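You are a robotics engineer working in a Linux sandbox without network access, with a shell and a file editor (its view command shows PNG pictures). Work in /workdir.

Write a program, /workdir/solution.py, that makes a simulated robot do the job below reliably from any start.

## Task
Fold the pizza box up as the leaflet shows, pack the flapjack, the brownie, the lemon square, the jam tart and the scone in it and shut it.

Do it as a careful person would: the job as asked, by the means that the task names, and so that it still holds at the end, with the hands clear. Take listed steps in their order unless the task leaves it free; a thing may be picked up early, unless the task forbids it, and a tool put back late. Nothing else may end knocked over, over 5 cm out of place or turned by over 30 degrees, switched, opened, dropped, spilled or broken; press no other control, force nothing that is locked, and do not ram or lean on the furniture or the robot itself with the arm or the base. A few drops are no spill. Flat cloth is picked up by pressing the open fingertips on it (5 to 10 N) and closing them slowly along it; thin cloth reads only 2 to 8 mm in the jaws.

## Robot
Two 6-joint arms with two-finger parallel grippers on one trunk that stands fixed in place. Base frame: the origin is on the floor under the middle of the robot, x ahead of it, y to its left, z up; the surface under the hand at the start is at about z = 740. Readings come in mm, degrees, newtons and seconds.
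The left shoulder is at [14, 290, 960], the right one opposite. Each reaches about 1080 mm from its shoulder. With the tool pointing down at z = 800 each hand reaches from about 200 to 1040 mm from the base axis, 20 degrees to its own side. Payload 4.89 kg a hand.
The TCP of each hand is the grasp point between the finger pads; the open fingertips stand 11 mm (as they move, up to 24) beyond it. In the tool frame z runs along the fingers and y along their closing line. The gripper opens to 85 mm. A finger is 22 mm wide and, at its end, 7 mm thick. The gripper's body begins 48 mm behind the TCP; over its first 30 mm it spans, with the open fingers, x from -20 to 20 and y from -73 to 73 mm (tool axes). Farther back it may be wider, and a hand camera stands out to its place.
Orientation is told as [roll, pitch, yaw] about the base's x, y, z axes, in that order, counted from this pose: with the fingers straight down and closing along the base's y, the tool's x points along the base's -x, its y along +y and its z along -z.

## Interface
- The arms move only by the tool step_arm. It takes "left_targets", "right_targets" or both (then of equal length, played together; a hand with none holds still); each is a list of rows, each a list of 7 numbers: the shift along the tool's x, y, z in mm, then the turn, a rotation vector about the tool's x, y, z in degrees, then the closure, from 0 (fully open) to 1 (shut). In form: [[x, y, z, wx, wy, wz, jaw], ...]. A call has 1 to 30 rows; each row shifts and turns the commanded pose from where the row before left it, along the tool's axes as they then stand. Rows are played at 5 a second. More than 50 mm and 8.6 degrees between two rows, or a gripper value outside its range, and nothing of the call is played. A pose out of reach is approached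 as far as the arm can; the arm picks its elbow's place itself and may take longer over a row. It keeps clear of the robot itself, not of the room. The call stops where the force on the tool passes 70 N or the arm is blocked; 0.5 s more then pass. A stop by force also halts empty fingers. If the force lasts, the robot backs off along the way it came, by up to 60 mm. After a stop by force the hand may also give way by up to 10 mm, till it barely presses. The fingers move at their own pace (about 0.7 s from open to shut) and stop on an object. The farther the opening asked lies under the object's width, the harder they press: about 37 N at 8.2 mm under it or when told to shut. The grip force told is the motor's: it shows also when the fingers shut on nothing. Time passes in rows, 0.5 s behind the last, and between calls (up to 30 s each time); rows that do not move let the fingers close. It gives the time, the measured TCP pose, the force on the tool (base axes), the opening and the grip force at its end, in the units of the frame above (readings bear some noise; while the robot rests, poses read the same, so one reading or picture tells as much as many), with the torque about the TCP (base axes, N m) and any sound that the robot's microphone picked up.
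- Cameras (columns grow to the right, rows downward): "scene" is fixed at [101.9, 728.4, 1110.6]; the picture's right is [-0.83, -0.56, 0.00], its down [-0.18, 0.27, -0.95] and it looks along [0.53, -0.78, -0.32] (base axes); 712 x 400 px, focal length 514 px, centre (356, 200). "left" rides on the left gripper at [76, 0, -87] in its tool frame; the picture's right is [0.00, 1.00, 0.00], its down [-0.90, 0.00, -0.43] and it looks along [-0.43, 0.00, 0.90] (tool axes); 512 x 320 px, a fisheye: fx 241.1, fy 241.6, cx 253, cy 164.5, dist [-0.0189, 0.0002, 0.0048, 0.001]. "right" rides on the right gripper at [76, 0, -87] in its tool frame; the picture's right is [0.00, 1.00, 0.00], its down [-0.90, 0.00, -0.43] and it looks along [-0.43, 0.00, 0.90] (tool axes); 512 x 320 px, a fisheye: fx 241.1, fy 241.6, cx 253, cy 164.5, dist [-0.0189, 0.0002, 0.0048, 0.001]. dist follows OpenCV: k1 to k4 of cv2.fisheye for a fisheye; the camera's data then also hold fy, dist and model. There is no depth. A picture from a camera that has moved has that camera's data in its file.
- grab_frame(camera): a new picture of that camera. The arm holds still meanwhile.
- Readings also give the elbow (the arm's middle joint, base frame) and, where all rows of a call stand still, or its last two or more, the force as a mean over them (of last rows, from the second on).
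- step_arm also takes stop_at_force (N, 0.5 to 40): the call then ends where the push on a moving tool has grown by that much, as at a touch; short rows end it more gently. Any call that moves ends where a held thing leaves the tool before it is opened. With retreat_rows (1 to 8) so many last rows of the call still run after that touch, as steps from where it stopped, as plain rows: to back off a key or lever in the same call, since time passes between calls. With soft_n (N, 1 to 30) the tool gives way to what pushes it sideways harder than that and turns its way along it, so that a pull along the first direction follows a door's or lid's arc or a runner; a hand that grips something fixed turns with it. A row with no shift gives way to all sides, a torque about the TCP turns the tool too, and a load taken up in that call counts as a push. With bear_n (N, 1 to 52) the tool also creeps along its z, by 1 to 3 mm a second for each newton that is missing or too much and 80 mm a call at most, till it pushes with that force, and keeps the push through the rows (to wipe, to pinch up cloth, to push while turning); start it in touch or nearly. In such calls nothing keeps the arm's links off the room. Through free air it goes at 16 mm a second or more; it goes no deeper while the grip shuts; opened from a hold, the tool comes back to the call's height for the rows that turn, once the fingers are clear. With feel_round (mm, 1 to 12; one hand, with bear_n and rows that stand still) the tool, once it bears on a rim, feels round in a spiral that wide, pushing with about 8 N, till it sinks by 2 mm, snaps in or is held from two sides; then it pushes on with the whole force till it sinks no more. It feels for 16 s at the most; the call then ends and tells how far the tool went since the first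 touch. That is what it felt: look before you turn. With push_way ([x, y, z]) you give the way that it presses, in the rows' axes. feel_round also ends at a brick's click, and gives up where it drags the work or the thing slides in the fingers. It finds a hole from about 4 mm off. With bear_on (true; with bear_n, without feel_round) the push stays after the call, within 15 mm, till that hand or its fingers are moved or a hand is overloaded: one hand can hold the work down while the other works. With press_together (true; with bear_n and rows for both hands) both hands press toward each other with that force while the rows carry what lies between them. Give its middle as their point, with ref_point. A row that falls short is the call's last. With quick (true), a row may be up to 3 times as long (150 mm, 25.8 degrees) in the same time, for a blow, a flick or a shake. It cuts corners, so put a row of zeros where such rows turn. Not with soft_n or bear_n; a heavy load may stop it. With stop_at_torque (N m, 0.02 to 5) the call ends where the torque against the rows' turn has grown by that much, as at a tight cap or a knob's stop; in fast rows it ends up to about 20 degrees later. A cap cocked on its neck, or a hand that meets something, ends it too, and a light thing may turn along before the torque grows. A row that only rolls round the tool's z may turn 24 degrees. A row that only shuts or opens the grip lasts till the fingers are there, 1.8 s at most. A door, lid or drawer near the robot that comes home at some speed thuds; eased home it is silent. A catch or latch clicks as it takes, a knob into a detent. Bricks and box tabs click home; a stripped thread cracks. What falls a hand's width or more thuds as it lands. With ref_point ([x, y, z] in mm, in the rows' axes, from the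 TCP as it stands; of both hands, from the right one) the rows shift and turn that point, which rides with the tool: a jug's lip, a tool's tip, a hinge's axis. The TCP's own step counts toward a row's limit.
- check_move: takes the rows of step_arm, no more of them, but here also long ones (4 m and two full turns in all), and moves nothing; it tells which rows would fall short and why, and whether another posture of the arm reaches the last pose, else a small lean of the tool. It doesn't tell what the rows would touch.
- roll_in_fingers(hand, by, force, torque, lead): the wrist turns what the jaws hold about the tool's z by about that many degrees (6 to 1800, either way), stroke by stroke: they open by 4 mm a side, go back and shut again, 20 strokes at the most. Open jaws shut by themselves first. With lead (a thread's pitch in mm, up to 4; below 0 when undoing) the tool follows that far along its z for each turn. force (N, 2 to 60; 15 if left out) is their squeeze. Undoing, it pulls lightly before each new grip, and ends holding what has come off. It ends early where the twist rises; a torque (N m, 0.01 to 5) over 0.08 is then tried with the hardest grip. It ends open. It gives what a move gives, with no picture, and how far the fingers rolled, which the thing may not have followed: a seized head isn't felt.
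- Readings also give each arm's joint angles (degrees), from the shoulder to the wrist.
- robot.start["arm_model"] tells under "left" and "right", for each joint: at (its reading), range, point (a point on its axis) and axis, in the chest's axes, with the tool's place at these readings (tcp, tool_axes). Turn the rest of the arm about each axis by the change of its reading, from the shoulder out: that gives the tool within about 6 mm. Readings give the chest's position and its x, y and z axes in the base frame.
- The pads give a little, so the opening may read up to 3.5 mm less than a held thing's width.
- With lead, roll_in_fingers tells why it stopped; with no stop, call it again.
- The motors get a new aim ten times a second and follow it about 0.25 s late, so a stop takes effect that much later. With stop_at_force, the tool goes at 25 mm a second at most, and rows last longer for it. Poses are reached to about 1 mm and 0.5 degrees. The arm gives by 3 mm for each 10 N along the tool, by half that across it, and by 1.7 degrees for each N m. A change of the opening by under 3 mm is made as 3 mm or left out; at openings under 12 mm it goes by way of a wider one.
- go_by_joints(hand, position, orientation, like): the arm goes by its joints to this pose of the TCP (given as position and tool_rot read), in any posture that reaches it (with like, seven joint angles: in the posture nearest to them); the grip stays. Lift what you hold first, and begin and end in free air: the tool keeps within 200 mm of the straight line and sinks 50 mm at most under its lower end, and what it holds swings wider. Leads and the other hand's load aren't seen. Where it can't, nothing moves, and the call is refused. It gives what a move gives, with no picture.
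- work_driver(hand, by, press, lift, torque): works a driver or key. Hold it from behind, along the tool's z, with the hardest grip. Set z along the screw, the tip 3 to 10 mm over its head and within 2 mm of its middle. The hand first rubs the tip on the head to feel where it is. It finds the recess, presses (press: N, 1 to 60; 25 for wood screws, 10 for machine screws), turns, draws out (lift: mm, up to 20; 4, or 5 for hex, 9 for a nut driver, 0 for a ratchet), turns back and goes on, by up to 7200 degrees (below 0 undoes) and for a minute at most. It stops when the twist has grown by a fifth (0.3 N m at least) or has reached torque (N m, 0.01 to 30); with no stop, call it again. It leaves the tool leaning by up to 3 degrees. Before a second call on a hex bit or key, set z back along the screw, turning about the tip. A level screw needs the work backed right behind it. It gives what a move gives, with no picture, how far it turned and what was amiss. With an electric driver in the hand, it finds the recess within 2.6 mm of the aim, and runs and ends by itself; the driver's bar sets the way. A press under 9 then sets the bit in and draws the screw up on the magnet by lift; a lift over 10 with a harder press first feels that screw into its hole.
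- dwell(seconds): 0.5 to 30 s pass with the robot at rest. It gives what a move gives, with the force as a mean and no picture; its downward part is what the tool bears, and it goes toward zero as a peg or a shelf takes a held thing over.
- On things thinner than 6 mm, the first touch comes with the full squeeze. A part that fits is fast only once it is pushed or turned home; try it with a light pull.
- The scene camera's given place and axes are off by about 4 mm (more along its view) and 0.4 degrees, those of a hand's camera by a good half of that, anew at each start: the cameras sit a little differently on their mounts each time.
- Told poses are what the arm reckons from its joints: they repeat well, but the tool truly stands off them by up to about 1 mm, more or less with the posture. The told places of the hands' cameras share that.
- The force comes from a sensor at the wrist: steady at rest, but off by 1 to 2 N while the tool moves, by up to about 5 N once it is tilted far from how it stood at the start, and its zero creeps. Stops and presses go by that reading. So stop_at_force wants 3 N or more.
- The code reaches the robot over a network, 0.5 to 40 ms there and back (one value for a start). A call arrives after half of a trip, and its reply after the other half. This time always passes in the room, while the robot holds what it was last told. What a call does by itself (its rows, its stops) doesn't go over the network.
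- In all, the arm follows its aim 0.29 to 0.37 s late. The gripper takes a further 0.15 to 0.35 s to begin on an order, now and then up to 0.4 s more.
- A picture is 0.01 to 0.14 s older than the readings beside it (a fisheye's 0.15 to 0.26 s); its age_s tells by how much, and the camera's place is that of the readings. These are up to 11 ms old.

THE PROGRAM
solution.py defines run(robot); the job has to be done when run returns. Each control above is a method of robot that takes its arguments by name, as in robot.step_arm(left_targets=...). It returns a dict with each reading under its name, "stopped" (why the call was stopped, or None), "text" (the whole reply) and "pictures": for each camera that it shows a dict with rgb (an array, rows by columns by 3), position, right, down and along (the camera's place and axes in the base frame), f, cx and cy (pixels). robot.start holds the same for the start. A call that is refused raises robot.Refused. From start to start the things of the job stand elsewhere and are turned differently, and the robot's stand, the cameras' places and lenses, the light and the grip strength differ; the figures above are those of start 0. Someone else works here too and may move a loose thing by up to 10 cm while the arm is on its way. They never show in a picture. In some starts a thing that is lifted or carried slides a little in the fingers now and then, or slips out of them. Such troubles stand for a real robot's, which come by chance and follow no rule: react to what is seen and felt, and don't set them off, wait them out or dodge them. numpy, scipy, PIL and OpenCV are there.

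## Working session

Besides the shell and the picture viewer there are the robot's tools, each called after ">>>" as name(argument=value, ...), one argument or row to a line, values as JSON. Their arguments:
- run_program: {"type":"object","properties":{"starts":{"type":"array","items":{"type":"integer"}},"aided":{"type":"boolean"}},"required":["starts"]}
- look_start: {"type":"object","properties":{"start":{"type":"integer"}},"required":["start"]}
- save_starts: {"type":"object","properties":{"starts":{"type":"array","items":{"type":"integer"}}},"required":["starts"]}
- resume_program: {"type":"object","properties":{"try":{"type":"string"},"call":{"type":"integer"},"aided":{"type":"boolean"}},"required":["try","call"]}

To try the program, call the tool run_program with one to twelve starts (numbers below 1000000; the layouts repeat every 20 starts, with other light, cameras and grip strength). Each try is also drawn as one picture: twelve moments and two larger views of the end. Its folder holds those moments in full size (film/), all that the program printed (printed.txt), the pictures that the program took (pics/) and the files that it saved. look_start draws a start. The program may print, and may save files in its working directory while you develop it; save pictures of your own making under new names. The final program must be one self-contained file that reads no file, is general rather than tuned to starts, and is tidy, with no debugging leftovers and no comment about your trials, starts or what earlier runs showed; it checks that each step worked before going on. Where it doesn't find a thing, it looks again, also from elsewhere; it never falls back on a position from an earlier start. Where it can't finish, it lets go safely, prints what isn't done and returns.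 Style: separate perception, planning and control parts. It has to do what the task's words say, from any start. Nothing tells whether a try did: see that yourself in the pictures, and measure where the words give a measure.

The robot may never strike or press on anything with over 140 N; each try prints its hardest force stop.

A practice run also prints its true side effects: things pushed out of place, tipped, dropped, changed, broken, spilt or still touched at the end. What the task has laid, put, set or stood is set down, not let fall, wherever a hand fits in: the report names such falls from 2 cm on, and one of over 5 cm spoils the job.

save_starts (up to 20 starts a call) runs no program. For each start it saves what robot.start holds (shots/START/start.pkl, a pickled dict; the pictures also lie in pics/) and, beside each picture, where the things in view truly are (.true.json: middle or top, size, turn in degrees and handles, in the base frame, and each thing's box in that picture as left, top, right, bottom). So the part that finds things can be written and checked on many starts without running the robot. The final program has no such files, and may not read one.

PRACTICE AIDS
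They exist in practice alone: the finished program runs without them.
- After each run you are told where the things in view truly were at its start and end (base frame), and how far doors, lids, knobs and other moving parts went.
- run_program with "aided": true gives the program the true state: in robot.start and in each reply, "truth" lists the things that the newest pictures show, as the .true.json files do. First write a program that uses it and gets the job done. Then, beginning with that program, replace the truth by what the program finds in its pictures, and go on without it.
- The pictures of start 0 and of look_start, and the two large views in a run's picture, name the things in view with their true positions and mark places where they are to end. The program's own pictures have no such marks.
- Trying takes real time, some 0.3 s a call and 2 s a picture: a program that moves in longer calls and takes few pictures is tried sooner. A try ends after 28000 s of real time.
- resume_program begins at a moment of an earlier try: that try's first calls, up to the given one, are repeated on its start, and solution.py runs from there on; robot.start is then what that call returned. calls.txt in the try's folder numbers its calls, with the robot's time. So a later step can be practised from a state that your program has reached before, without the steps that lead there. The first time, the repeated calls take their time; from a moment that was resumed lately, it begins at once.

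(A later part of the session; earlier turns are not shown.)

>>> run_program(
  starts=[106,101,109,112,117,115],
  aided=true,
)

```text
start 106: the program ran to its end; ended at 669 s after 498 calls; force stops 0; side effects: none; picture: runs/078_start106/film.png
truly, at the start (base frame, mm): pizza box middle [495.0, 300.0, 741.0], turned -180.0 degrees; flapjack middle [578.0, -310.0, 753.0], turned -178.0 degrees; pizza box inside top [495.0, 298.0, 743.0], turned -180.0 degrees; brownie middle [517.0, -274.0, 754.0], turned -172.0 degrees; lemon square middle [558.0, -216.0, 754.0], turned -166.0 degrees; jam tart middle [497.0, -180.0, 753.0], turned -160.0 degrees; scone middle [537.0, -122.0, 754.0], turned -154.0 degrees; cake tray middle [532.0, -222.0, 746.0], turned 12.0 degrees; pizza box left back ear middle [605.0, 185.0, 741.0], turned to 0.0 degrees (shut 90.0, open 0.0); pizza box back wall middle [495.0, 184.0, 741.0], turned to -0.0 degrees (shut 90.0, open 0.0); box leaflet middle [805.0, 187.0, 873.0], turned -95.0 degrees; pizza box left lid wing middle [596.0, 70.0, 741.0], turned to 0.0 degrees (shut 90.0, open 0.0); pizza box left side middle [606.0, 300.0, 741.0], turned to 0.0 degrees (shut 90.0, open 0.0); pizza box lid middle [495.0, 74.0, 741.0], turned to 0.0 degrees (shut 90.0, open 0.0); pizza box right back ear middle [384.0, 185.0, 741.0], turned to 0.0 degrees (shut 90.0, open 0.0); pizza box right lid wing middle [394.0, 70.0, 741.0], turned to 0.0 degrees (shut 90.0, open 0.0)
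truly, at the end (base frame, mm): pizza box inside top [507.0, 200.0, 743.0], turned -180.0 degrees; pizza box wall top middle [506.0, 291.0, 790.0], turned to 78.8 degrees (shut 90.0, open 0.0); pizza box front wall middle [506.0, 294.0, 766.0], turned to 89.5 degrees (shut 90.0, open 0.0); pizza box inner wall middle [506.0, 287.0, 767.0], turned to 100.1 degrees (shut 90.0, open 0.0); pizza box lid flap middle [506.0, 280.0, 768.0], turned to 100.2 degrees (shut 90.0, open 0.0); pizza box lid middle [507.0, 198.0, 788.0], turned to 90.2 degrees (shut 90.0, open 0.0); pizza box back wall middle [507.0, 111.0, 766.0], turned to 90.7 degrees (shut 90.0, open 0.0); pizza box left lid wing middle [589.0, 201.0, 769.0], turned to 87.7 degrees (shut 90.0, open 0.0); pizza box left side middle [593.0, 203.0, 766.0], turned to 89.3 degrees (shut 90.0, open 0.0); pizza box right lid wing middle [424.0, 200.0, 769.0], turned to 87.7 degrees (shut 90.0, open 0.0); pizza box right side middle [420.0, 201.0, 766.0], turned to 89.3 degrees (shut 90.0, open 0.0); cake tray middle [532.0, -222.0, 746.0], turned 12.0 degrees; box leaflet middle [805.0, 187.0, 873.0], turned -95.0 degrees
truly, parts that move: pizza box left back ear turns from 90 (shut) to 0 (open) degrees: 0 at the start, -24.7 to 160.9 on the way, 95.3 at the end; pizza box back wall turns from 90 (shut) to 0 (open) degrees: -0 at the start, -0.3 to 90.8 on the way, 90.7 at the end; pizza box left lid wing turns from 90 (shut) to 0 (open) degrees: 0 at the start, 0 to 105.3 on the way, 87.7 at the end; pizza box left side turns from 90 (shut) to 0 (open) degrees: 0 at the start, 0 to 145 on the way, 89.3 at the end; pizza box lid turns from 90 (shut) to 0 (open) degrees: 0 at the start, 0 to 90.2 on the way, 90.2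 at the end; pizza box right back ear turns from 90 (shut) to 0 (open) degrees: 0 at the start, -21.4 to 165 on the way, 98 at the end; pizza box right lid wing turns from 90 (shut) to 0 (open) degrees: 0 at the start, 0 to 98.4 on the way, 87.7 at the end; pizza box front wall turns from 90 (shut) to 0 (open) degrees: -0 at the start, -0 to 90.6 on the way, 89.5 at the end
== find the blank [0,== fold the far side up [19,  L 46  FS 84/86 
== fold the near side up [46,  L 73  NS 83/86 
== turn the far front ear in [73,  L 93  FS 78/79 FFE 79/83 
== turn the near front ear in [93,  L 105  NS 79/78 NFE 90/86 
== crease the inner wall [105,  L 124  IW 89/86 
== lift the front wall [124,  L 135  FW 18/20 IW 88/86 
== roll the front wall over and latch it [135,   NOTE 142 row 9 (left hand): left; 
   NOTE 155 heard: click, click
   press 42N True
== turn the far back ear in [158,  L 179  FS 86/89 FBE 95/95 
== turn the near back ear in [179,  L 192  NS 89/89 NBE 90/98 
== crease the near wing [192,  L 218  NBE 90/98 NWg 41/43 
  L 225  NBE 90/98 NWg 44/47 
== crease the far wing [225,  L 251  FWg 47/48 NBE 90/98 
== make room for a finger before the flap [251,== crease the flap [267,  L 286  F 101/102 NBE 90/98 
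== raise the back wall [286,  L 306  BW 11/0 L 5/7 NBE 91/98 
  L 313  BW 36/38 L 11/8 NBE 91/98 
== push the box to where both hands can work on it [313,== bend the lid over [326,  L 342  BW 41/35 L 33/28 FWg 36/36 NBE 90/98 NWg 41/36 
== pack the flapjack [342, 0.70    NOTE 368 row 12 (right hand): left; 
== pack the brownie [372, 0.79 == pack the lemon square [393, 0.65 == pack the jam tart [414, 0.71    NOTE 427 row 1 (right hand): left; 
== pack the scone [436, 0.64 == see that all cakes lie in the box [457,  C 465 brown r70 [-5. -1.] 0.55
== tuck the wings in [465,  L 469  BW 40/45 L 34/28 FWg 36/37 NBE 90/98 NWg 46/36 
  L 475  BW 42/45 L 29/28 FWg 34/37 NBE 90/98 NWg 43/36 
  L 482  BW 72/44 L 49/47 NBE 90/98 
  L 490  BW 90/91 L 72/72 NBE 84/98 
== press the lid shut [490,  L 498  BW 89/91 L 90/90 FWg 88/88 NBE 84/98 NWg 88/88 
The box is folded, packed and shut.
END 498 669s X=507 Y=202 Y=0 FW=90 WT=79 IW=100 BW=91 L=90 F=100 FS=89 FFE=90 FBE=95 FWg=88 NS=89 NFE=90 NBE=98 NWg=88
  cakes [-2. -2. 12.] [46. 31. 13.] [-49.  30.  13.] [ 47. -33.  12.] [-46. -33.  13.]
  pose err mean [-1.8  1.7  0. ] sd [0.8 0.8 0.2]

start 101: the program ran to its end; ended at 680 s after 519 calls; force stops 0; side effects: none; picture: runs/078_start101/film.png
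truly, at the start (base frame, mm): pizza box middle [445.0, 350.0, 741.0], turned 180.0 degrees; flapjack middle [421.0, -116.0, 753.0], turned 45.0 degrees; pizza box inside top [445.0, 348.0, 743.0], turned 180.0 degrees; brownie middle [491.0, -101.0, 754.0], turned 51.0 degrees; lemon square middle [500.0, -171.0, 754.0], turned 57.0 degrees; jam tart middle [569.0, -156.0, 753.0], turned 63.0 degrees; scone middle [579.0, -226.0, 754.0], turned 69.0 degrees; cake tray middle [515.0, -150.0, 746.0], turned -125.0 degrees; box leaflet middle [733.0, 233.0, 873.0], turned -92.0 degrees; pizza box lid flap middle [445.0, 17.0, 741.0], turned to 0.0 degrees (shut 90.0, open 0.0); pizza box left back ear middle [555.0, 234.0, 741.0], turned to 0.0 degrees (shut 90.0, open 0.0); pizza box left side middle [556.0, 350.0, 741.0], turned to 0.0 degrees (shut 90.0, open 0.0); pizza box back wall middle [445.0, 234.0, 741.0], turned to -0.0 degrees (shut 90.0, open 0.0); pizza box left lid wing middle [546.0, 120.0, 741.0], turned to 0.0 degrees (shut 90.0, open 0.0); pizza box left front ear middle [556.0, 467.0, 741.0], turned to -0.0 degrees (shut 90.0, open 0.0); pizza box lid middle [445.0, 123.0, 741.0], turned to 0.0 degrees (shut 90.0, open 0.0)
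truly, at the end (base frame, mm): pizza box inside top [461.0, 248.0, 743.0], turned -177.0 degrees; pizza box wall top middle [456.0, 339.0, 790.0], turned to 88.4 degrees (shut 90.0, open 0.0); pizza box front wall middle [456.0, 342.0, 766.0], turned to 89.4 degrees (shut 90.0, open 0.0); pizza box inner wall middle [456.0, 335.0, 766.0], turned to 90.8 degrees (shut 90.0, open 0.0); pizza box lid flap middle [456.0, 328.0, 767.0], turned to 100.8 degrees (shut 90.0, open 0.0); pizza box lid middle [461.0, 246.0, 788.0], turned to 90.2 degrees (shut 90.0, open 0.0); pizza box back wall middle [466.0, 159.0, 766.0], turned to 90.7 degrees (shut 90.0, open 0.0); pizza box left lid wing middle [544.0, 253.0, 769.0], turned to 87.7 degrees (shut 90.0, open 0.0); pizza box left side middle [547.0, 255.0, 766.0], turned to 89.3 degrees (shut 90.0, open 0.0); pizza box right lid wing middle [378.0, 244.0, 769.0], turned to 87.7 degrees (shut 90.0, open 0.0); pizza box right side middle [374.0, 245.0, 766.0], turned to 89.3 degrees (shut 90.0, open 0.0); cake tray middle [515.0, -150.0, 746.0], turned -125.0 degrees; box leaflet middle [733.0, 233.0, 873.0], turned -92.0 degrees
truly, parts that move: pizza box lid flap turns from 90 (shut) to 0 (open) degrees: 0 at the start, 0 to 172 on the way, 100.8 at the end; pizza box left back ear turns from 90 (shut) to 0 (open) degrees: 0 at the start, -22.2 to 163.6 on the way, 97.1 at the end; pizza box left side turns from 90 (shut) to 0 (open) degrees: 0 at the start, 0 to 144 on the way, 89.3 at the end; pizza box back wall turns from 90 (shut) to 0 (open) degrees: -0 at the start, -0.9 to 90.8 on the way, 90.7 at the end; pizza box left lid wing turns from 90 (shut) to 0 (open) degrees: 0 at the start, 0 to 101.9 on the way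, 87.7 at the end; pizza box left front ear turns from 90 (shut) to 0 (open) degrees: -0 at the start, -22.2 to 157.8 on the way, 89.6 at the end; pizza box lid turns from 90 (shut) to 0 (open) degrees: 0 at the start, -0.9 to 90.2 on the way, 90.2 at the end; pizza box front wall turns from 90 (shut) to 0 (open) degrees: -0 at the start, -0 to 90.6 on the way, 89.4 at the end
== find the blank [0,== fold the far side up [19,  L 46  FS 84/86 
== fold the near side up [46,  L 73  NS 84/86 
== turn the far front ear in [73,  L 93  FS 78/78 FFE 85/84 
== turn the near front ear in [93,  L 105  NS 80/80 NFE 83/85 
== crease the inner wall [105,  L 124  IW 89/86 
== lift the front wall [124,  L 135  FW 19/22 IW 86/85 
== roll the front wall over and latch it [135,   NOTE 154 heard: click, click
   press 36N True
== turn the far back ear in [157,  L 178  FS 85/89 FBE 98/97 
== turn the near back ear in [178,  L 191  NS 88/89 NBE 90/96 
== crease the near wing [191,  L 217  NWg 45/46 
== crease the far wing [217,  L 243  FWg 46/46 
== make room for a finger before the flap [243,== crease the flap [259,  L 278  F 101/102 
== raise the back wall [278, short  L 299  BW 14/14 L -3/-1 
  L 306  BW 21/39 L 26/4 
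== push the box to where both hands can work on it [306,== bend the lid over [319,  L 335  BW 39/35 L 37/28 FWg 38/37 NWg 42/37 
== pack the flapjack [335, 0.69 == pack the brownie [364, 0.76 == pack the lemon square [385, 0.67 == pack the jam tart [409, 0.71 == pack the scone [430, 0.64    NOTE 443 row 4 (right hand): left; 
  C 445 scone r14 None
Could not pack the scone at this go: what was held has slipped out.
  C 447 scone r14 None
 0.64    NOTE 469 row 2 (right hand): left; 
== see that all cakes lie in the box [478,== tuck the wings in [486,  L 490  BW 37/46 L 40/28 FWg 39/37 NWg 44/37 
  L 496  BW 44/46 L 29/28 FWg 36/37 NWg 44/37 
  L 503  BW 68/45 L 55/49 
  L 511  BW 91/91 L 71/72 NBE 84/96 
== press the lid shut [511,  L 519  BW 90/91 L 89/90 FWg 88/88 NBE 83/96 NWg 88/88 
The box is folded, packed and shut.
END 519 680s X=461 Y=250 Y=3 FW=89 WT=88 IW=91 BW=91 L=90 F=101 FS=89 FFE=90 FBE=97 FWg=88 NS=89 NFE=90 NBE=96 NWg=88
  cakes [ 1.  1. 12.] [45. 30. 13.] [-51.  30.  13.] [ 47. -34.  12.] [-49. -35.  13.]
  pose err mean [-0.  -0.1  0.2] sd [0.8 0.9 0.2]

start 109: the program ran to its end; ended at 641 s after 492 calls; force stops 0; side effects: none; picture: runs/078_start109/film.png
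truly, at the start (base frame, mm): pizza box middle [395.0, 300.0, 741.0], turned 180.0 degrees; flapjack middle [417.0, -135.0, 753.0], turned -51.0 degrees; pizza box inside top [395.0, 298.0, 743.0], turned 180.0 degrees; brownie middle [424.0, -205.0, 754.0], turned -45.0 degrees; lemon square middle [353.0, -207.0, 754.0], turned -39.0 degrees; jam tart middle [361.0, -278.0, 753.0], turned -33.0 degrees; scone middle [290.0, -280.0, 754.0], turned -27.0 degrees; box leaflet middle [688.0, 225.0, 873.0], turned -93.0 degrees; pizza box left back ear middle [505.0, 184.0, 741.0], turned to 0.0 degrees (shut 90.0, open 0.0); pizza box left lid wing middle [496.0, 70.0, 741.0], turned to 0.0 degrees (shut 90.0, open 0.0); cake tray middle [373.0, -224.0, 746.0], turned 139.0 degrees; pizza box back wall middle [395.0, 184.0, 741.0], turned to -0.0 degrees (shut 90.0, open 0.0); pizza box lid middle [395.0, 73.0, 741.0], turned to 0.0 degrees (shut 90.0, open 0.0); pizza box left side middle [506.0, 300.0, 741.0], turned to 0.0 degrees (shut 90.0, open 0.0); pizza box lid flap middle [395.0, -33.0, 741.0], turned to 0.0 degrees (shut 90.0, open 0.0); pizza box right lid wing middle [294.0, 70.0, 741.0], turned to 0.0 degrees (shut 90.0, open 0.0)
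truly, at the end (base frame, mm): pizza box inside top [409.0, 212.0, 743.0], turned -176.0 degrees; pizza box wall top middle [402.0, 302.0, 790.0], turned to 85.0 degrees (shut 90.0, open 0.0); pizza box front wall middle [402.0, 305.0, 766.0], turned to 89.4 degrees (shut 90.0, open 0.0); pizza box inner wall middle [403.0, 298.0, 766.0], turned to 94.2 degrees (shut 90.0, open 0.0); pizza box lid flap middle [403.0, 292.0, 766.0], turned to 99.6 degrees (shut 90.0, open 0.0); pizza box lid middle [410.0, 210.0, 788.0], turned to 90.6 degrees (shut 90.0, open 0.0); pizza box back wall middle [416.0, 123.0, 766.0], turned to 90.7 degrees (shut 90.0, open 0.0); pizza box left lid wing middle [492.0, 219.0, 769.0], turned to 87.7 degrees (shut 90.0, open 0.0); pizza box left side middle [496.0, 221.0, 766.0], turned to 89.4 degrees (shut 90.0, open 0.0); pizza box right lid wing middle [327.0, 206.0, 769.0], turned to 87.7 degrees (shut 90.0, open 0.0); pizza box right side middle [323.0, 207.0, 766.0], turned to 89.3 degrees (shut 90.0, open 0.0); cake tray middle [373.0, -224.0, 746.0], turned 139.0 degrees; box leaflet middle [688.0, 225.0, 873.0], turned -93.0 degrees
truly, parts that move: pizza box left back ear turns from 90 (shut) to 0 (open) degrees: 0 at the start, -17.8 to 165.3 on the way, 98.1 at the end; pizza box left lid wing turns from 90 (shut) to 0 (open) degrees: 0 at the start, 0 to 98.1 on the way, 87.7 at the end; pizza box back wall turns from 90 (shut) to 0 (open) degrees: -0 at the start, -0.5 to 90.7 on the way, 90.7 at the end; pizza box lid turns from 90 (shut) to 0 (open) degrees: 0 at the start, 0 to 90.6 on the way, 90.6 at the end; pizza box left side turns from 90 (shut) to 0 (open) degrees: 0 at the start, 0 to 142.4 on the way, 89.4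 at the end; pizza box lid flap turns from 90 (shut) to 0 (open) degrees: 0 at the start, 0 to 172 on the way, 99.6 at the end; pizza box right lid wing turns from 90 (shut) to 0 (open) degrees: 0 at the start, 0 to 102.8 on the way, 87.7 at the end; pizza box front wall turns from 90 (shut) to 0 (open) degrees: -0 at the start, -0 to 90.6 on the way, 89.4 at the end
== find the blank [0,== fold the far side up [19,  L 39 e[2.3 5.2 0.3] FS 4/13 
  L 46  FS 84/85 
== fold the near side up [46,  L 73  NS 84/87 
== turn the far front ear in [73,  L 93  FS 77/78 FFE 83/85 
== turn the near front ear in [93,  L 105  NS 79/81 NFE 87/83 
== crease the inner wall [105,  L 124  IW 87/86 
== lift the front wall [124,  L 135  FW 20/22 IW 88/85 
== roll the front wall over and latch it [135,   NOTE 142 row 9 (left hand): left; 
   NOTE 155 heard: click, click
   press 38N True
== turn the far back ear in [158,  L 179  FS 87/89 FBE 96/98 
== turn the near back ear in [179,  L 192  NS 88/89 NBE 90/94 
== crease the near wing [192,  L 218  NWg 45/46 
== crease the far wing [218,  L 244  FWg 47/46 
== make room for a finger before the flap [244,== crease the flap [260,  L 279  F 101/102 
== raise the back wall [279,  L 299  BW 9/9 L 6/6 
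  L 306 e[ 0.4 -9.   0.9] BW 46/39 L -0/7 
== push the box to where both hands can work on it [306,== bend the lid over [319,  L 335  BW 40/34 L 33/28 FWg 40/37 NWg 37/37 
== pack the flapjack [335, 0.67 == pack the brownie [364, 0.73 == pack the lemon square [385, 0.63 == pack the jam tart [406, 0.70 == pack the scone [427, 0.64 == see that all cakes lie in the box [451,== tuck the wings in [459,  L 463  BW 38/44 L 35/28 FWg 40/37 NWg 40/37 
  L 469 e[ 1.8  4.1 -0.2] BW 40/44 L 31/28 FWg 38/37 NWg 37/37 
  L 476  BW 73/43 L 51/47 
  L 484  BW 90/91 L 73/73 NBE 84/94 
== press the lid shut [484,  L 492  BW 89/91 L 90/91 FWg 88/88 NBE 83/94 NWg 88/88 
The box is folded, packed and shut.
END 492 641s X=409 Y=214 Y=4 FW=89 WT=85 IW=94 BW=91 L=91 F=100 FS=89 FFE=90 FBE=98 FWg=88 NS=89 NFE=90 NBE=94 NWg=88
  cakes [ 3. -3. 12.] [47. 32. 13.] [-47.  31.  13.] [ 48. -33.  12.] [-47. -34.  13.]
  pose err mean [1.3 1.2 0.3] sd [0.6 1.8 0.2]

start 112: the program ran to its end; ended at 669 s after 505 calls; force stops 0; side effects: none; picture: runs/078_start112/film.png
truly, at the start (base frame, mm): pizza box middle [445.0, 250.0, 741.0], turned 180.0 degrees; flapjack middle [666.0, -188.0, 753.0], turned -92.0 degrees; pizza box inside top [445.0, 248.0, 743.0], turned 180.0 degrees; brownie middle [626.0, -246.0, 754.0], turned -86.0 degrees; lemon square middle [571.0, -201.0, 754.0], turned -80.0 degrees; jam tart middle [531.0, -259.0, 753.0], turned -74.0 degrees; scone middle [476.0, -214.0, 754.0], turned -68.0 degrees; cake tray middle [575.0, -227.0, 746.0], turned 98.0 degrees; box leaflet middle [744.0, 99.0, 873.0], turned -92.0 degrees; pizza box left side middle [556.0, 250.0, 741.0], turned to 0.0 degrees (shut 90.0, open 0.0); pizza box left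 back ear middle [555.0, 134.0, 741.0], turned to 0.0 degrees (shut 90.0, open 0.0); pizza box left front ear middle [556.0, 367.0, 741.0], turned to -0.0 degrees (shut 90.0, open 0.0); pizza box back wall middle [445.0, 134.0, 741.0], turned to -0.0 degrees (shut 90.0, open 0.0); pizza box left lid wing middle [546.0, 20.0, 741.0], turned to 0.0 degrees (shut 90.0, open 0.0); pizza box lid flap middle [445.0, -83.0, 741.0], turned to 0.0 degrees (shut 90.0, open 0.0); pizza box front wall middle [445.0, 365.0, 741.0], turned to -0.0 degrees (shut 90.0, open 0.0)
truly, at the end (base frame, mm): pizza box inside top [457.0, 253.0, 743.0], turned -178.0 degrees; pizza box wall top middle [454.0, 343.0, 790.0], turned to 82.8 degrees (shut 90.0, open 0.0); pizza box front wall middle [454.0, 346.0, 766.0], turned to 89.4 degrees (shut 90.0, open 0.0); pizza box lid flap middle [454.0, 333.0, 769.0], turned to 99.0 degrees (shut 90.0, open 0.0); pizza box inner wall middle [454.0, 339.0, 767.0], turned to 96.3 degrees (shut 90.0, open 0.0); pizza box lid middle [457.0, 250.0, 789.0], turned to 89.5 degrees (shut 90.0, open 0.0); pizza box back wall middle [460.0, 163.0, 766.0], turned to 90.8 degrees (shut 90.0, open 0.0); pizza box left lid wing middle [540.0, 256.0, 770.0], turned to 87.7 degrees (shut 90.0, open 0.0); pizza box left side middle [544.0, 258.0, 766.0], turned to 89.2 degrees (shut 90.0, open 0.0); pizza box right lid wing middle [374.0, 250.0, 770.0], turned to 87.6 degrees (shut 90.0, open 0.0); pizza box right side middle [370.0, 251.0, 766.0], turned to 89.2 degrees (shut 90.0, open 0.0); box leaflet middle [744.0, 99.0, 873.0], turned -92.0 degrees; cake tray middle [575.0, -227.0, 746.0], turned 98.0 degrees
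truly, parts that move: pizza box left side turns from 90 (shut) to 0 (open) degrees: 0 at the start, 0 to 143.5 on the way, 89.2 at the end; pizza box left back ear turns from 90 (shut) to 0 (open) degrees: 0 at the start, -20.8 to 165.1 on the way, 98 at the end; pizza box left front ear turns from 90 (shut) to 0 (open) degrees: -0 at the start, -20.8 to 157.3 on the way, 89.6 at the end; pizza box back wall turns from 90 (shut) to 0 (open) degrees: -0 at the start, -1.3 to 90.8 on the way, 90.8 at the end; pizza box left lid wing turns from 90 (shut) to 0 (open) degrees: 0 at the start, 0 to 103 on the way, 87.7 at the end; pizza box lid flap turns from 90 (shut) to 0 (open) degrees: 0 at the start, 0 to 172 on the way, 99 at the end; pizza box front wall turns from 90 (shut) to 0 (open) degrees: -0 at the start, -0 to 90.6 on the way, 89.4 at the end; pizza box lid turns from 90 (shut) to 0 (open) degrees: 0 at the start, -0.4 to 89.5 on the way, 89.5 at the end
== find the blank [0,== fold the far side up [19,  L 46  FS 84/86 
== fold the near side up [46,  L 73  NS 86/87 
== turn the far front ear in [73,  L 93  FS 78/78 FFE 84/84 
== turn the near front ear in [93,  L 105  NS 79/79 NFE 86/85 
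== crease the inner wall [105,  L 124  IW 87/86 
== lift the front wall [124,  L 135  FW 19/21 IW 87/86 
== roll the front wall over and latch it [135,   NOTE 142 row 9 (left hand): left; 
   NOTE 156 heard: click, click
   press 46N True
== turn the far back ear in [159,  L 180  FS 86/89 FBE 97/98 
== turn the near back ear in [180,  L 193  NS 89/89 NBE 90/96 
== crease the near wing [193,  L 219  NWg 46/46 
== crease the far wing [219,  L 245  FWg 47/46 
== make room for a finger before the flap [245,== crease the flap [261,  L 280  F 101/102 
== raise the back wall [280,  L 300  BW 9/0 L 7/5 
  L 307  BW 33/39 L 13/18 
== push the box to where both hands can work on it [307,== bend the lid over [307,  L 323  BW 40/39 L 29/27 FWg 40/38 NWg 42/38 
== pack the flapjack [323,  C 327 lemon r240 [-8.6 -0.4] 0.62
 0.70 == pack the brownie [358, 0.77 == pack the lemon square [380,ALARM 0.14   C 391 lemon r20 None
ALARM 0.07 == pack the jam tart [422, 0.71 == pack the scone [443, 0.66 == see that all cakes lie in the box [464,== tuck the wings in [472,  L 476  BW 41/45 L 29/27 FWg 40/38 NWg 42/38 
  L 482  BW 43/45 L 28/27 FWg 37/38 NWg 41/38 
  L 489  BW 68/44 L 54/49 
  L 497  BW 89/91 L 72/71 NBE 83/96 
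== press the lid shut [497,  L 505  BW 88/91 L 88/90 FWg 88/88 NBE 83/96 NWg 87/88 
The box is folded, packed and shut.
END 505 669s X=457 Y=254 Y=2 FW=89 WT=83 IW=96 BW=91 L=90 F=99 FS=89 FFE=90 FBE=98 FWg=88 NS=89 NFE=90 NBE=96 NWg=88
  cakes [ 1.  1. 12.] [47. 31. 13.] [-49.  31.  13.] [ 50. -33.  12.] [-46. -32.  13.]
  pose err mean [-0.1  1.5  0.3] sd [0.5 0.7 0.2]

start 117: the program ran to its end; ended at 640 s after 485 calls; force stops 0; side effects: none; picture: runs/078_start117/film.png
truly, at the start (base frame, mm): pizza box middle [595.0, 250.0, 741.0], turned -180.0 degrees; flapjack middle [458.0, -187.0, 753.0], turned 12.0 degrees; pizza box inside top [595.0, 248.0, 743.0], turned -180.0 degrees; brownie middle [524.0, -213.0, 754.0], turned 18.0 degrees; lemon square middle [493.0, -276.0, 754.0], turned 24.0 degrees; jam tart middle [559.0, -302.0, 753.0], turned 30.0 degrees; scone middle [529.0, -366.0, 754.0], turned 36.0 degrees; cake tray middle [518.0, -267.0, 746.0], turned -158.0 degrees; pizza box lid flap middle [595.0, -82.0, 741.0], turned to 0.0 degrees (shut 90.0, open 0.0); pizza box back wall middle [595.0, 134.0, 741.0], turned to -0.0 degrees (shut 90.0, open 0.0); pizza box right back ear middle [484.0, 135.0, 741.0], turned to 0.0 degrees (shut 90.0, open 0.0); pizza box lid middle [595.0, 24.0, 741.0], turned to 0.0 degrees (shut 90.0, open 0.0); pizza box right lid wing middle [494.0, 20.0, 741.0], turned to 0.0 degrees (shut 90.0, open 0.0); pizza box left back ear middle [705.0, 135.0, 741.0], turned to 0.0 degrees (shut 90.0, open 0.0); pizza box right side middle [484.0, 250.0, 741.0], turned to 0.0 degrees (shut 90.0, open 0.0); pizza box left lid wing middle [696.0, 21.0, 741.0], turned to 0.0 degrees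 (shut 90.0, open 0.0)
truly, at the end (base frame, mm): pizza box inside top [611.0, 254.0, 743.0], turned -179.0 degrees; pizza box wall top middle [609.0, 344.0, 790.0], turned to 78.9 degrees (shut 90.0, open 0.0); pizza box front wall middle [609.0, 348.0, 766.0], turned to 89.5 degrees (shut 90.0, open 0.0); pizza box inner wall middle [609.0, 340.0, 767.0], turned to 100.1 degrees (shut 90.0, open 0.0); pizza box lid flap middle [609.0, 333.0, 767.0], turned to 101.8 degrees (shut 90.0, open 0.0); pizza box lid middle [611.0, 251.0, 788.0], turned to 90.3 degrees (shut 90.0, open 0.0); pizza box back wall middle [613.0, 164.0, 766.0], turned to 90.7 degrees (shut 90.0, open 0.0); pizza box left lid wing middle [694.0, 256.0, 769.0], turned to 87.7 degrees (shut 90.0, open 0.0); pizza box left side middle [698.0, 258.0, 766.0], turned to 89.3 degrees (shut 90.0, open 0.0); pizza box right lid wing middle [528.0, 252.0, 769.0], turned to 87.7 degrees (shut 90.0, open 0.0); pizza box right side middle [524.0, 254.0, 766.0], turned to 89.3 degrees (shut 90.0, open 0.0); box leaflet middle [894.0, 138.0, 873.0], turned -94.0 degrees; cake tray middle [518.0, -267.0, 746.0], turned -158.0 degrees
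truly, parts that move: pizza box lid flap turns from 90 (shut) to 0 (open) degrees: 0 at the start, 0 to 172 on the way, 101.8 at the end; pizza box back wall turns from 90 (shut) to 0 (open) degrees: -0 at the start, -0.5 to 91 on the way, 90.7 at the end; pizza box right back ear turns from 90 (shut) to 0 (open) degrees: 0 at the start, -25.7 to 161.2 on the way, 94.9 at the end; pizza box lid turns from 90 (shut) to 0 (open) degrees: 0 at the start, 0 to 90.3 on the way, 90.3 at the end; pizza box right lid wing turns from 90 (shut) to 0 (open) degrees: 0 at the start, 0 to 100.6 on the way, 87.7 at the end; pizza box left back ear turns from 90 (shut) to 0 (open) degrees: 0 at the start, -20.5 to 164.7 on the way, 97.6 at the end; pizza box right side turns from 90 (shut) to 0 (open) degrees: 0 at the start, 0 to 145.3 on the way, 89.3 at the end; pizza box left lid wing turns from 90 (shut) to 0 (open) degrees: 0 at the start, 0 to 105.3 on the way, 87.7 at the end
== find the blank [0,== fold the far side up [19,  L 46  FS 83/85 
== fold the near side up [46,  L 73  NS 85/87 
== turn the far front ear in [73,  L 93  FS 77/78 FFE 84/85 
== turn the near front ear in [93,  L 105  NS 79/80 NFE 80/85 
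== crease the inner wall [105,  L 124  IW 87/86 
== lift the front wall [124,  L 135  FW 19/22 IW 86/84 
== roll the front wall over and latch it [135,   NOTE 155 heard: click, click
   press 41N True
== turn the far back ear in [158,  L 179  FS 84/89 FBE 96/98 
== turn the near back ear in [179,  L 192  NS 88/89 NBE 90/96 
== crease the near wing [192,  L 218  NWg 42/45 
  L 225  NWg 46/48 
== crease the far wing [225,  L 251  FWg 48/46 
== make room for a finger before the flap [251,== crease the flap [267,  L 286  F 101/102 
== raise the back wall [286, short  L 307  BW 11/0 L 4/2 
  L 314  BW 22/39 L 26/5 F 92/101 
== push the box to where both hands can work on it [314,== bend the lid over [314,  L 330  BW 38/46 L 35/28 FWg 39/37 NWg 42/37 
== pack the flapjack [330, 0.68 == pack the brownie [359, 0.77 == pack the lemon square [380, 0.66 == pack the jam tart [401, 0.72    NOTE 413 row 1 (right hand): left; 
== pack the scone [423, 0.62 == see that all cakes lie in the box [444,== tuck the wings in [452,  L 456  BW 29/45 L 43/28 FWg 46/37 NWg 47/38 
  L 462  BW 42/45 L 29/28 FWg 37/37 NWg 40/38 
  L 469  BW 69/44 L 54/48 
  L 477  BW 89/91 L 72/71 NBE 82/95 
== press the lid shut [477,  L 485  BW 88/91 L 91/90 FWg 88/88 NBE 82/95 NWg 88/88 
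The box is folded, packed and shut.
END 485 640s X=611 Y=256 Y=1 FW=90 WT=79 IW=100 BW=91 L=90 F=102 FS=89 FFE=90 FBE=98 FWg=88 NS=89 NFE=90 NBE=95 NWg=88
  cakes [ 1. -0. 12.] [45. 31. 13.] [-50.  30.  13.] [ 47. -34.  12.] [-49. -36.  13.]
  pose err mean [-0.3  1.2  0.2] sd [0.6 0.8 0.3]

start 115: the program ran to its end; ended at 652 s after 496 calls; force stops 0; side effects: none; picture: runs/078_start115/film.png
truly, at the start (base frame, mm): pizza box middle [445.0, 150.0, 741.0], turned -180.0 degrees; flapjack middle [549.0, -297.0, 753.0], turned -10.0 degrees; pizza box inside top [445.0, 148.0, 743.0], turned -180.0 degrees; brownie middle [601.0, -345.0, 754.0], turned -4.0 degrees; lemon square middle [549.0, -393.0, 754.0], turned 2.0 degrees; jam tart middle [601.0, -441.0, 753.0], turned 8.0 degrees; scone middle [549.0, -489.0, 754.0], turned 14.0 degrees; box leaflet middle [730.0, -3.0, 873.0], turned -90.0 degrees; pizza box left back ear middle [555.0, 35.0, 741.0], turned to 0.0 degrees (shut 90.0, open 0.0); pizza box left side middle [556.0, 150.0, 741.0], turned to 0.0 degrees (shut 90.0, open 0.0); pizza box left lid wing middle [546.0, -80.0, 741.0], turned to 0.0 degrees (shut 90.0, open 0.0); cake tray middle [575.0, -393.0, 746.0], turned 180.0 degrees; pizza box back wall middle [445.0, 34.0, 741.0], turned to -0.0 degrees (shut 90.0, open 0.0); pizza box lid middle [445.0, -76.0, 741.0], turned to 0.0 degrees (shut 90.0, open 0.0); pizza box left front ear middle [555.0, 267.0, 741.0], turned to -0.0 degrees (shut 90.0, open 0.0); pizza box front wall middle [445.0, 266.0, 741.0], turned to -0.0 degrees (shut 90.0, open 0.0)
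truly, at the end (base frame, mm): pizza box inside top [451.0, 154.0, 743.0], turned -180.0 degrees; pizza box wall top middle [450.0, 244.0, 790.0], turned to 82.4 degrees (shut 90.0, open 0.0); pizza box front wall middle [450.0, 247.0, 766.0], turned to 89.4 degrees (shut 90.0, open 0.0); pizza box inner wall middle [450.0, 240.0, 767.0], turned to 96.6 degrees (shut 90.0, open 0.0); pizza box lid flap middle [450.0, 234.0, 768.0], turned to 100.1 degrees (shut 90.0, open 0.0); pizza box lid middle [451.0, 151.0, 788.0], turned to 89.9 degrees (shut 90.0, open 0.0); pizza box back wall middle [452.0, 64.0, 766.0], turned to 90.8 degrees (shut 90.0, open 0.0); pizza box left lid wing middle [534.0, 155.0, 770.0], turned to 87.7 degrees (shut 90.0, open 0.0); pizza box left side middle [538.0, 156.0, 766.0], turned to 89.2 degrees (shut 90.0, open 0.0); pizza box right lid wing middle [368.0, 153.0, 770.0], turned to 87.7 degrees (shut 90.0, open 0.0); pizza box right side middle [364.0, 155.0, 766.0], turned to 89.3 degrees (shut 90.0, open 0.0); box leaflet middle [730.0, -3.0, 873.0], turned -90.0 degrees; cake tray middle [575.0, -393.0, 746.0], turned 180.0 degrees
truly, parts that move: pizza box left back ear turns from 90 (shut) to 0 (open) degrees: 0 at the start, -23.7 to 161 on the way, 95.5 at the end; pizza box left side turns from 90 (shut) to 0 (open) degrees: 0 at the start, 0 to 144.6 on the way, 89.2 at the end; pizza box left lid wing turns from 90 (shut) to 0 (open) degrees: 0 at the start, 0 to 106.1 on the way, 87.7 at the end; pizza box back wall turns from 90 (shut) to 0 (open) degrees: -0 at the start, -0.1 to 90.8 on the way, 90.8 at the end; pizza box lid turns from 90 (shut) to 0 (open) degrees: 0 at the start, -0.1 to 89.9 on the way, 89.9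 at the end; pizza box left front ear turns from 90 (shut) to 0 (open) degrees: -0 at the start, -23.8 to 156.5 on the way, 89.6 at the end; pizza box front wall turns from 90 (shut) to 0 (open) degrees: -0 at the start, -0 to 90.6 on the way, 89.4 at the end; pizza box wall top turns from 90 (shut) to 0 (open) degrees: -0 at the start, -0.3 to 84.1 on the way, 82.4 at the end
== find the blank [0,== fold the far side up [19,  L 46  FS 84/86 
== fold the near side up [46,  L 73  NS 84/86 
== turn the far front ear in [73,  L 93  FS 79/80 FFE 82/83 
== turn the near front ear in [93,  L 105  NS 76/77 NFE 83/84 
== crease the inner wall [105,  L 124  IW 87/86 
== lift the front wall [124,  L 135  FW 22/22 IW 84/84 
== roll the front wall over and latch it [135,   NOTE 142 row 10 (left hand): left; 
   NOTE 153 heard: click, click
   press 39N True
== turn the far back ear in [156,  L 177  FS 87/89 FBE 94/96 
== turn the near back ear in [177,  L 190  NS 89/89 NBE 90/99 
== crease the near wing [190,  L 216  NBE 90/99 NWg 40/43 
  L 223  NBE 90/99 NWg 43/46 
== crease the far wing [223,  L 249  FWg 48/48 NBE 90/99 
== make room for a finger before the flap [249,== crease the flap [265,  L 284  F 101/102 NBE 90/99 
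== raise the back wall [284,  L 304  BW 9/0 L 6/7 NBE 91/99 
  L 311 e[-4.8  3.5  0.3] BW 34/38 L 13/8 FS 81/89 NBE 89/99 
== push the box to where both hands can work on it [311,== bend the lid over [311,  L 327  BW 41/38 L 30/27 FWg 38/38 NBE 90/99 NWg 41/38 
== pack the flapjack [327, 0.69    NOTE 353 row 11 (right hand): left; 
== pack the brownie [357, 0.79 == pack the lemon square [390, 0.67 == pack the jam tart [411, 0.72    NOTE 430 row 2 (right hand): left; 
== pack the scone [434, 0.64 == see that all cakes lie in the box [455,== tuck the wings in [463,  L 467  BW 37/44 L 32/27 FWg 43/38 NBE 90/99 NWg 37/38 
  L 473 e[-2.2  4.5  0.6] BW 41/44 L 29/27 FWg 36/38 NBE 90/99 NWg 37/38 
  L 480  BW 70/44 L 53/47 FWg 96/106 NBE 90/99 
  L 488  BW 90/91 L 70/70 NBE 84/98 
== press the lid shut [488,  L 496  BW 89/91 L 91/90 FWg 88/88 NBE 84/98 NWg 88/88 
The box is folded, packed and shut.
END 496 652s X=451 Y=155 Y=0 FW=89 WT=82 IW=97 BW=91 L=90 F=100 FS=89 FFE=90 FBE=96 FWg=88 NS=89 NFE=90 NBE=98 NWg=88
  cakes [-1. -3. 12.] [48. 31. 13.] [-48.  30.  13.] [ 49. -33.  12.] [-45. -33.  13.]
  pose err mean [-1.6  1.5  0.1] sd [0.9 1.  0.3]
```

View /workdir/runs/078_start101/film.png

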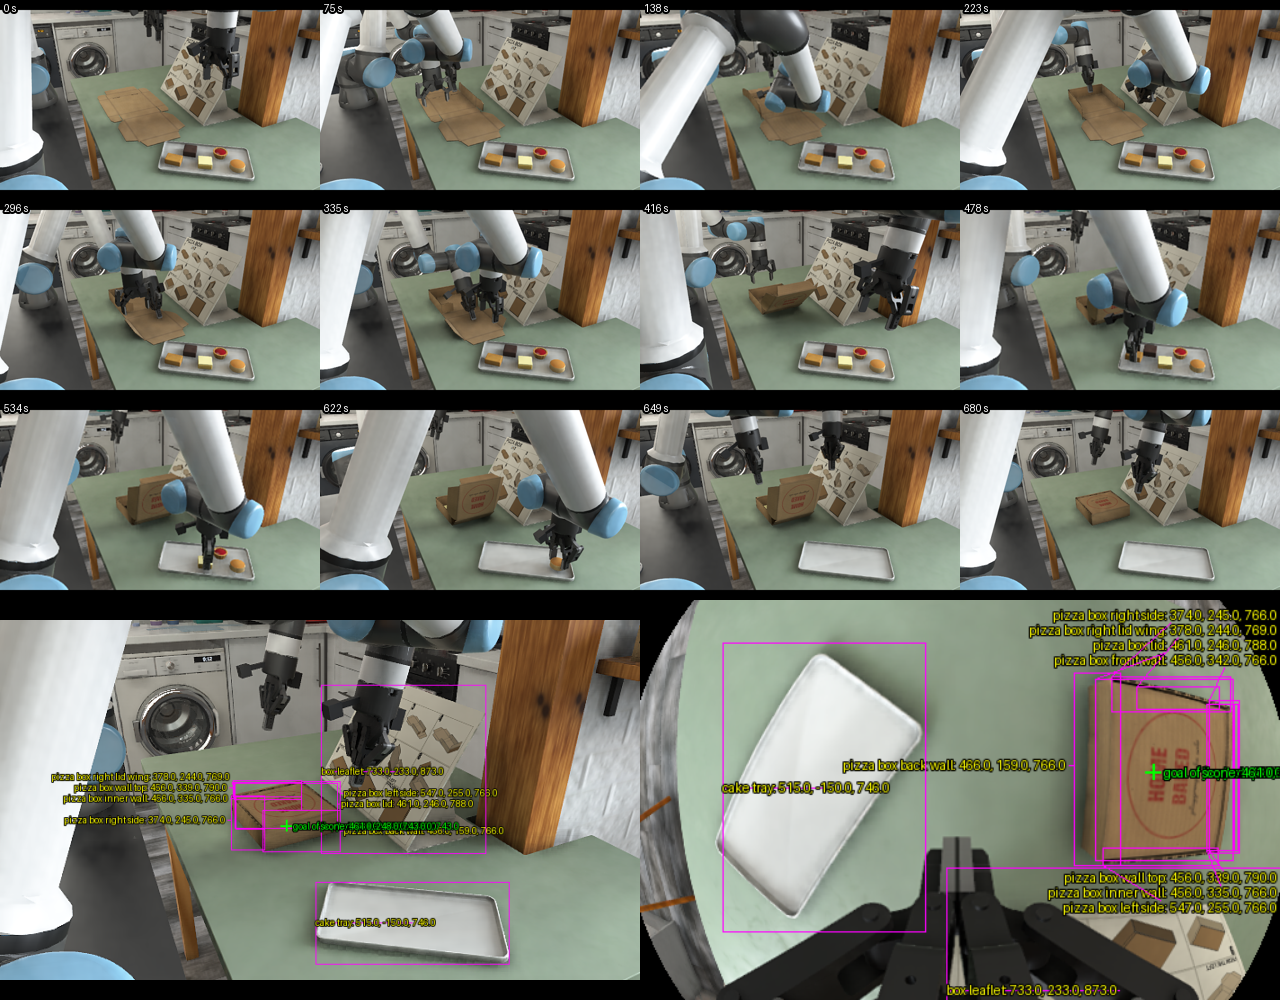

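```bash
cd /workdir; cp -r src w/src_078; cat src/1_see.py
```

```text
# ======================================================================================
# Perception
# ======================================================================================

CARD_OVER_TABLE = 0.4       # by how much the card's colour is usually warmer than the table's
DARK = 45                   # below this green level a pixel's colour tells nothing


@dataclass
class Camera:
    """What is learnt about a camera: its mount's error and how it renders the table."""
    mount: np.ndarray = field(default_factory=lambda: np.zeros(6))
    table_warmth: float = 0.0
    table_greenness: float = 0.0
    card_warmth: float = CARD_OVER_TABLE


def sample(image, pixels):
    """Values of an image at pixel places (any shape by 2); zero outside of it."""
    flat = pixels.reshape(pixels.shape[0], -1, 2).astype(np.float32)
    values = cv2.remap(image, flat, None, cv2.INTER_LINEAR)
    return values.reshape(pixels.shape[:-1] + image.shape[2:])


def warmth(rgb):
    return np.log((rgb[..., 0] + 2) / (rgb[..., 2] + 2))


def greenness(rgb):
    return np.log((rgb[..., 1] + 2) ** 2 / ((rgb[..., 0] + 2) * (rgb[..., 2] + 2)))


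class View:
    """A picture together with the camera that took it."""

    def __init__(self, name, picture, camera):
        self.name, self.camera, self.lens = name, camera, picture
        self.rgb = np.asarray(picture["rgb"], np.float32)
        self.smooth = cv2.GaussianBlur(self.rgb, (0, 0), 1.0)
        self.place = np.asarray(picture["position"], float)
        self.axes = np.column_stack([picture[key] for key in ("right", "down", "along")])
        self.clipped = np.mean(self.rgb.min(-1) > 245) > 0.06

    def above_fingers(self):
        """The part of a hand camera's view that its own fingers leave free."""
        return View(self.name, {**self.lens, "rgb": self.rgb[:205]}, self.camera)

    def project(self, points, mount=None):
        mount = self.camera.mount if mount is None else mount
        x, y, z = np.moveaxis((points - self.place) @ (self.axes @ turn(*mount[3:])) - mount[:3], -1, 0)
        if self.lens.get("model") == "fisheye":
            radius = np.hypot(x, y) + 1e-9
            angle = np.minimum(np.arctan2(radius, z), 1.7)
            scale = angle * np.polyval([*self.lens["dist"][::-1], 1], angle ** 2) / radius
        else:
            scale = 1 / np.maximum(z, 1.0)
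        return np.stack([self.lens["f"] * scale * x + self.lens["cx"],
                         self.lens.get("fy", self.lens["f"]) * scale * y + self.lens["cy"]], -1)

    def cardness(self, rgb):
        """+1 where a colour is the card's, -1 where it is the table's, 0 where neither."""
        known = self.camera
        level = (warmth(rgb) - known.table_warmth) / (known.card_warmth - known.table_warmth)
        is_card = (level > 0.55) & (level < 2.5)
        is_table = (level < 0.4) & (greenness(rgb) > known.table_greenness - 0.13)
        return (rgb[..., 1] > DARK) * (1.0 * is_card - is_table)

    def draw(self, faces, shrink=1):
        """Mask of the picture that flat faces, given by their rims, would cover."""
        mask = np.zeros((self.rgb.shape[0] // shrink, self.rgb.shape[1] // shrink), np.uint8)
        pixels = (self.project(np.concatenate(faces)) + 0.5) / shrink - 0.5
        corners = np.round(np.clip(pixels, -2000, 2000) * 16).astype(np.int32)
        for rim in np.split(corners, np.cumsum([len(face) for face in faces[:-1]])):
            cv2.fillPoly(mask, [rim], 1, shift=4)
        return mask


def table_grid(x_range, y_range, pitch, z=TABLE):
    x, y = np.meshgrid(np.arange(*x_range, pitch), np.arange(*y_range, pitch), indexing="ij")
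    return np.stack([x, y, np.full(x.shape, z)], -1).astype(float)


# ---- the box -------------------------------------------------------------------------

def rim_of(outline, spacing):
    """Points all round an outline, its corners among them, and its direction at each."""
    corners = np.column_stack([outline, np.full(len(outline), CARD / 2)])
    points, ways = [], []
    for start, end in zip(corners, np.roll(corners, -1, 0)):
        length = np.linalg.norm(end - start)
        count = max(1, round(length / spacing))
        points += [start + (end - start) * i / count for i in range(count)]
        ways += [(end - start) / length * (i > 0) for i in range(count)]
    return np.array(points), np.array(ways)


FINE_RIMS = {name: rim_of(panel.outline, 4.0) for name, panel in PANELS.items()}
COARSE_RIMS = {name: rim_of(panel.outline, 30.0) for name, panel in PANELS.items()}


def faces_of(box, rims=COARSE_RIMS):
    return [rims[name][0] @ axes.T + shift for name, (axes, shift) in box.frames().items()]


def find_blank(views):
    """Where the flat blank lies on the table, roughly, or None if it doesn't show."""
    pitch, radius = 5.0, 58
    grid = table_grid((0, 1100), (-700, 800), pitch)
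    within_reach = (np.abs(grid[..., 0] - 520) < 220) & (np.abs(grid[..., 1]) < 500)
    evidence = np.zeros(grid.shape[:2], np.float32)
    for view in views:
        rgb = sample(view.smooth, view.project(grid))
        lit = within_reach & (rgb[..., 1] > DARK)
        if lit.any():
            view.camera.table_warmth = np.percentile(warmth(rgb[lit]), 15)
            view.camera.card_warmth = view.camera.table_warmth + CARD_OVER_TABLE
            evidence += view.cardness(rgb)
    flat = Box.fromkeys(PLACEMENT + CREASES, 0.0)
    middle = np.array([0.0, -80.0, 0.0])
    best_score, best = 0.35, None
    for yaw in range(-180, 180, 4):
        box = flat.but({"yaw": yaw})
        shape = np.zeros((2 * radius + 1,) * 2, np.uint8)
        for face in faces_of(box):
            corners = (face - box.point(middle))[:, 1::-1] / pitch + radius
            cv2.fillPoly(shape, [np.round(corners * 16).astype(np.int32)], 1, shift=4)
        pattern = 2.0 * shape - cv2.dilate(shape, np.ones((9, 9), np.uint8))
        scores = cv2.matchTemplate(np.clip(evidence, -1, 1), pattern.astype(np.float32), cv2.TM_CCORR)
        row, column = np.unravel_index(scores.argmax(), scores.shape)
        if scores.max() / np.abs(pattern).sum() > best_score:
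            best_score = scores.max() / np.abs(pattern).sum()
            x, y, _ = grid[row + radius, column + radius] - box.axes @ middle
            best = box.but({"x": x, "y": y})
    return best


def learn_colours(views, box):
    """Sets each camera's colours of card and table from the blank and its surroundings."""
    for camera in {id(view.camera): view.camera for view in views}.values():
        card, table = [], []
        for view in (view for view in views if view.camera is camera):
            mask, lit = view.draw(faces_of(box)), view.smooth[..., 1] > DARK
            around = cv2.dilate(mask, np.ones((31, 31))) - cv2.dilate(mask, np.ones((11, 11)))
            card.append(view.smooth[lit & (cv2.erode(mask, np.ones((7, 7))) > 0)])
            table.append(view.smooth[lit & (around > 0)])
        card, table = np.concatenate(card), np.concatenate(table)
        if min(len(card), len(table)) > 300:
            camera.card_warmth = np.median(warmth(card))
            camera.table_warmth = np.median(warmth(table))
            camera.table_greenness = np.median(greenness(table))


def search_box(views, box, loose):
    """Moves the box, and swings the loose creases, till the model best covers the card."""
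    shrink = 2
    evidence = [cv2.resize(view.cardness(view.smooth).astype(np.float32), None, fx=1 / shrink,
                           fy=1 / shrink, interpolation=cv2.INTER_AREA) for view in views]

    def cover(state):
        faces = faces_of(state)
        return sum(float(e[view.draw(faces, shrink) > 0].sum()) for view, e in zip(views, evidence))

    def best_of(states):
        scores = [cover(state) for state in states]
        return states[int(np.argmax(scores))] if max(scores) > scores[0] + 25 else states[0]

    def slide(state):
        for step in (24, 12, 6):
            for _ in range(8):
                moves = [("x", step), ("y", step), ("yaw", step / 3)]
                better = best_of([state] + [state.but({key: state[key] + sign * size})
                                            for key, size in moves for sign in (-1, 1)])
                if better is state:
                    break
                state = better
        return state

    box = slide(box)
    for name in loose:
        box = best_of([box] + [box.but({name: angle}) for angle in range(0, 121, 10)])
    return slide(box) if loose else box


def match_edges(view, box, reach):
    """Pairs the model's silhouette with the picture's card-to-table edges near it.

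    Gives the indices of the rim points, the picture's normals there and how far along
    its normal each point ought to show.
    """
    frames = box.frames()
    points = np.concatenate(faces_of(box, FINE_RIMS))
    ways = np.concatenate([FINE_RIMS[name][1] @ axes.T for name, (axes, _) in frames.items()])
    thick = np.concatenate([np.tile(axes[:, 2], (len(FINE_RIMS[name][0]), 1))
                            for name, (axes, _) in frames.items()])
    pixels = view.project(points)
    tangents = view.project(points + ways) - pixels
    lengths = np.linalg.norm(tangents, axis=1)
    normals = tangents[:, ::-1] * [1, -1] / np.maximum(lengths, 1e-9)[:, None]
    mask = view.draw(faces_of(box))
    normals[sample(mask, pixels + 3 * normals) > 0] *= -1
    bulge = np.abs(np.sum((view.project(points + thick * CARD / 2) - pixels) * normals, 1))
    probes = pixels[:, None] + np.array([-2.5, 2.5, 5.0])[:, None] * normals[:, None]
    index = np.flatnonzero((lengths > 0.25) & np.all(sample(mask, probes) == [1, 0, 0], 1))
    if not len(index):
        return index, normals[index], np.zeros(0)
    pixels, normals, bulge = pixels[index], normals[index], bulge[index]

    steps = np.arange(-reach - 3, reach + 3.1, 0.5)
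    line = pixels[:, None] + (bulge[:, None] + steps)[..., None] * normals[:, None]
    sharp, smooth = sample(view.rgb, line), sample(view.smooth, line)
    inside, outside = smooth[:, :-13], smooth[:, 13:]
    ratio = (inside + outside)[..., 0] / ((inside + outside)[..., 2] + 1e-6)
    before, after = (part[..., 0] - ratio * part[..., 2] for part in (sharp[:, 6:-7], sharp[:, 7:-6]))
    contrast = (warmth(inside) - warmth(outside)) / (view.camera.card_warmth - view.camera.table_warmth)
    is_edge = ((before > 0) & (after <= 0) & (contrast > 0.5)
               & (view.cardness(inside) > 0) & (view.cardness(outside) < 0))
    offsets = np.where(is_edge, steps[6:-7] + 0.5 * before / np.maximum(before - after, 1e-6), np.inf)
    offsets = offsets[np.arange(len(index)), np.abs(offsets).argmin(1)]
    found = np.isfinite(offsets)
    return index[found], normals[found], (np.sum(pixels * normals, 1) + bulge + offsets)[found]


def fit_box(views, start, expected, spread, calibrate=False):
    """Fits the box to the card's edges in the views, weighed against what is expected.

    `spread` tells how far each value may be off the expected one. With `calibrate` the
    cameras' mounts are fitted too. Gives the box and how far each value may still be off.
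    """
    keys, box = list(spread), start
    cameras = list({view.name: view.camera for view in views}.items()) if calibrate else []
    sigmas = [spread[key] for key in keys]
    for name, _ in cameras:
        sigmas += [5, 5, 10, 0.5, 0.5, 0.5] if name == "scene" else [2.5, 2.5, 3.5, 0.3, 0.3, 0.3]
    for reach in (14, 10, 6, 4, 3, 3):
        normal_matrix = np.diag(np.power(sigmas, -2.0))
        drift = [box[key] - expected[key] for key in keys] + [v for _, c in cameras for v in c.mount]
        gradient = -normal_matrix @ drift
        points = np.concatenate(faces_of(box, FINE_RIMS))
        nudged = np.array([np.concatenate(faces_of(box.but({key: box[key] + 0.1}), FINE_RIMS)) for key in keys])
        for view in views:
            index, normals, wanted = match_edges(view, box, reach)
            shown = np.sum(view.project(points[index]) * normals, -1)
            columns = list(np.sum(view.project(nudged[:, index]) * normals, -1))
            for name, camera in cameras:
                columns += [np.sum(view.project(points[index], camera.mount + nudge) * normals, -1)
                            if name == view.name else shown for nudge in 0.1 * np.eye(6)]
            slopes = (np.array(columns) - shown) / 0.1
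            weights = 0.5 / (1 + ((wanted - shown) / (reach / 3)) ** 2) ** 2
            normal_matrix += (slopes * weights) @ slopes.T
            gradient += (slopes * weights) @ (wanted - shown)
        step = np.linalg.solve(normal_matrix, gradient)
        box = box.but({key: box[key] + change for key, change in zip(keys, step)})
        for (_, camera), change in zip(cameras, step[len(keys):].reshape(-1, 6)):
            camera.mount = camera.mount + change
    return box, dict(zip(keys, np.sqrt(np.diag(np.linalg.inv(normal_matrix)))))
```

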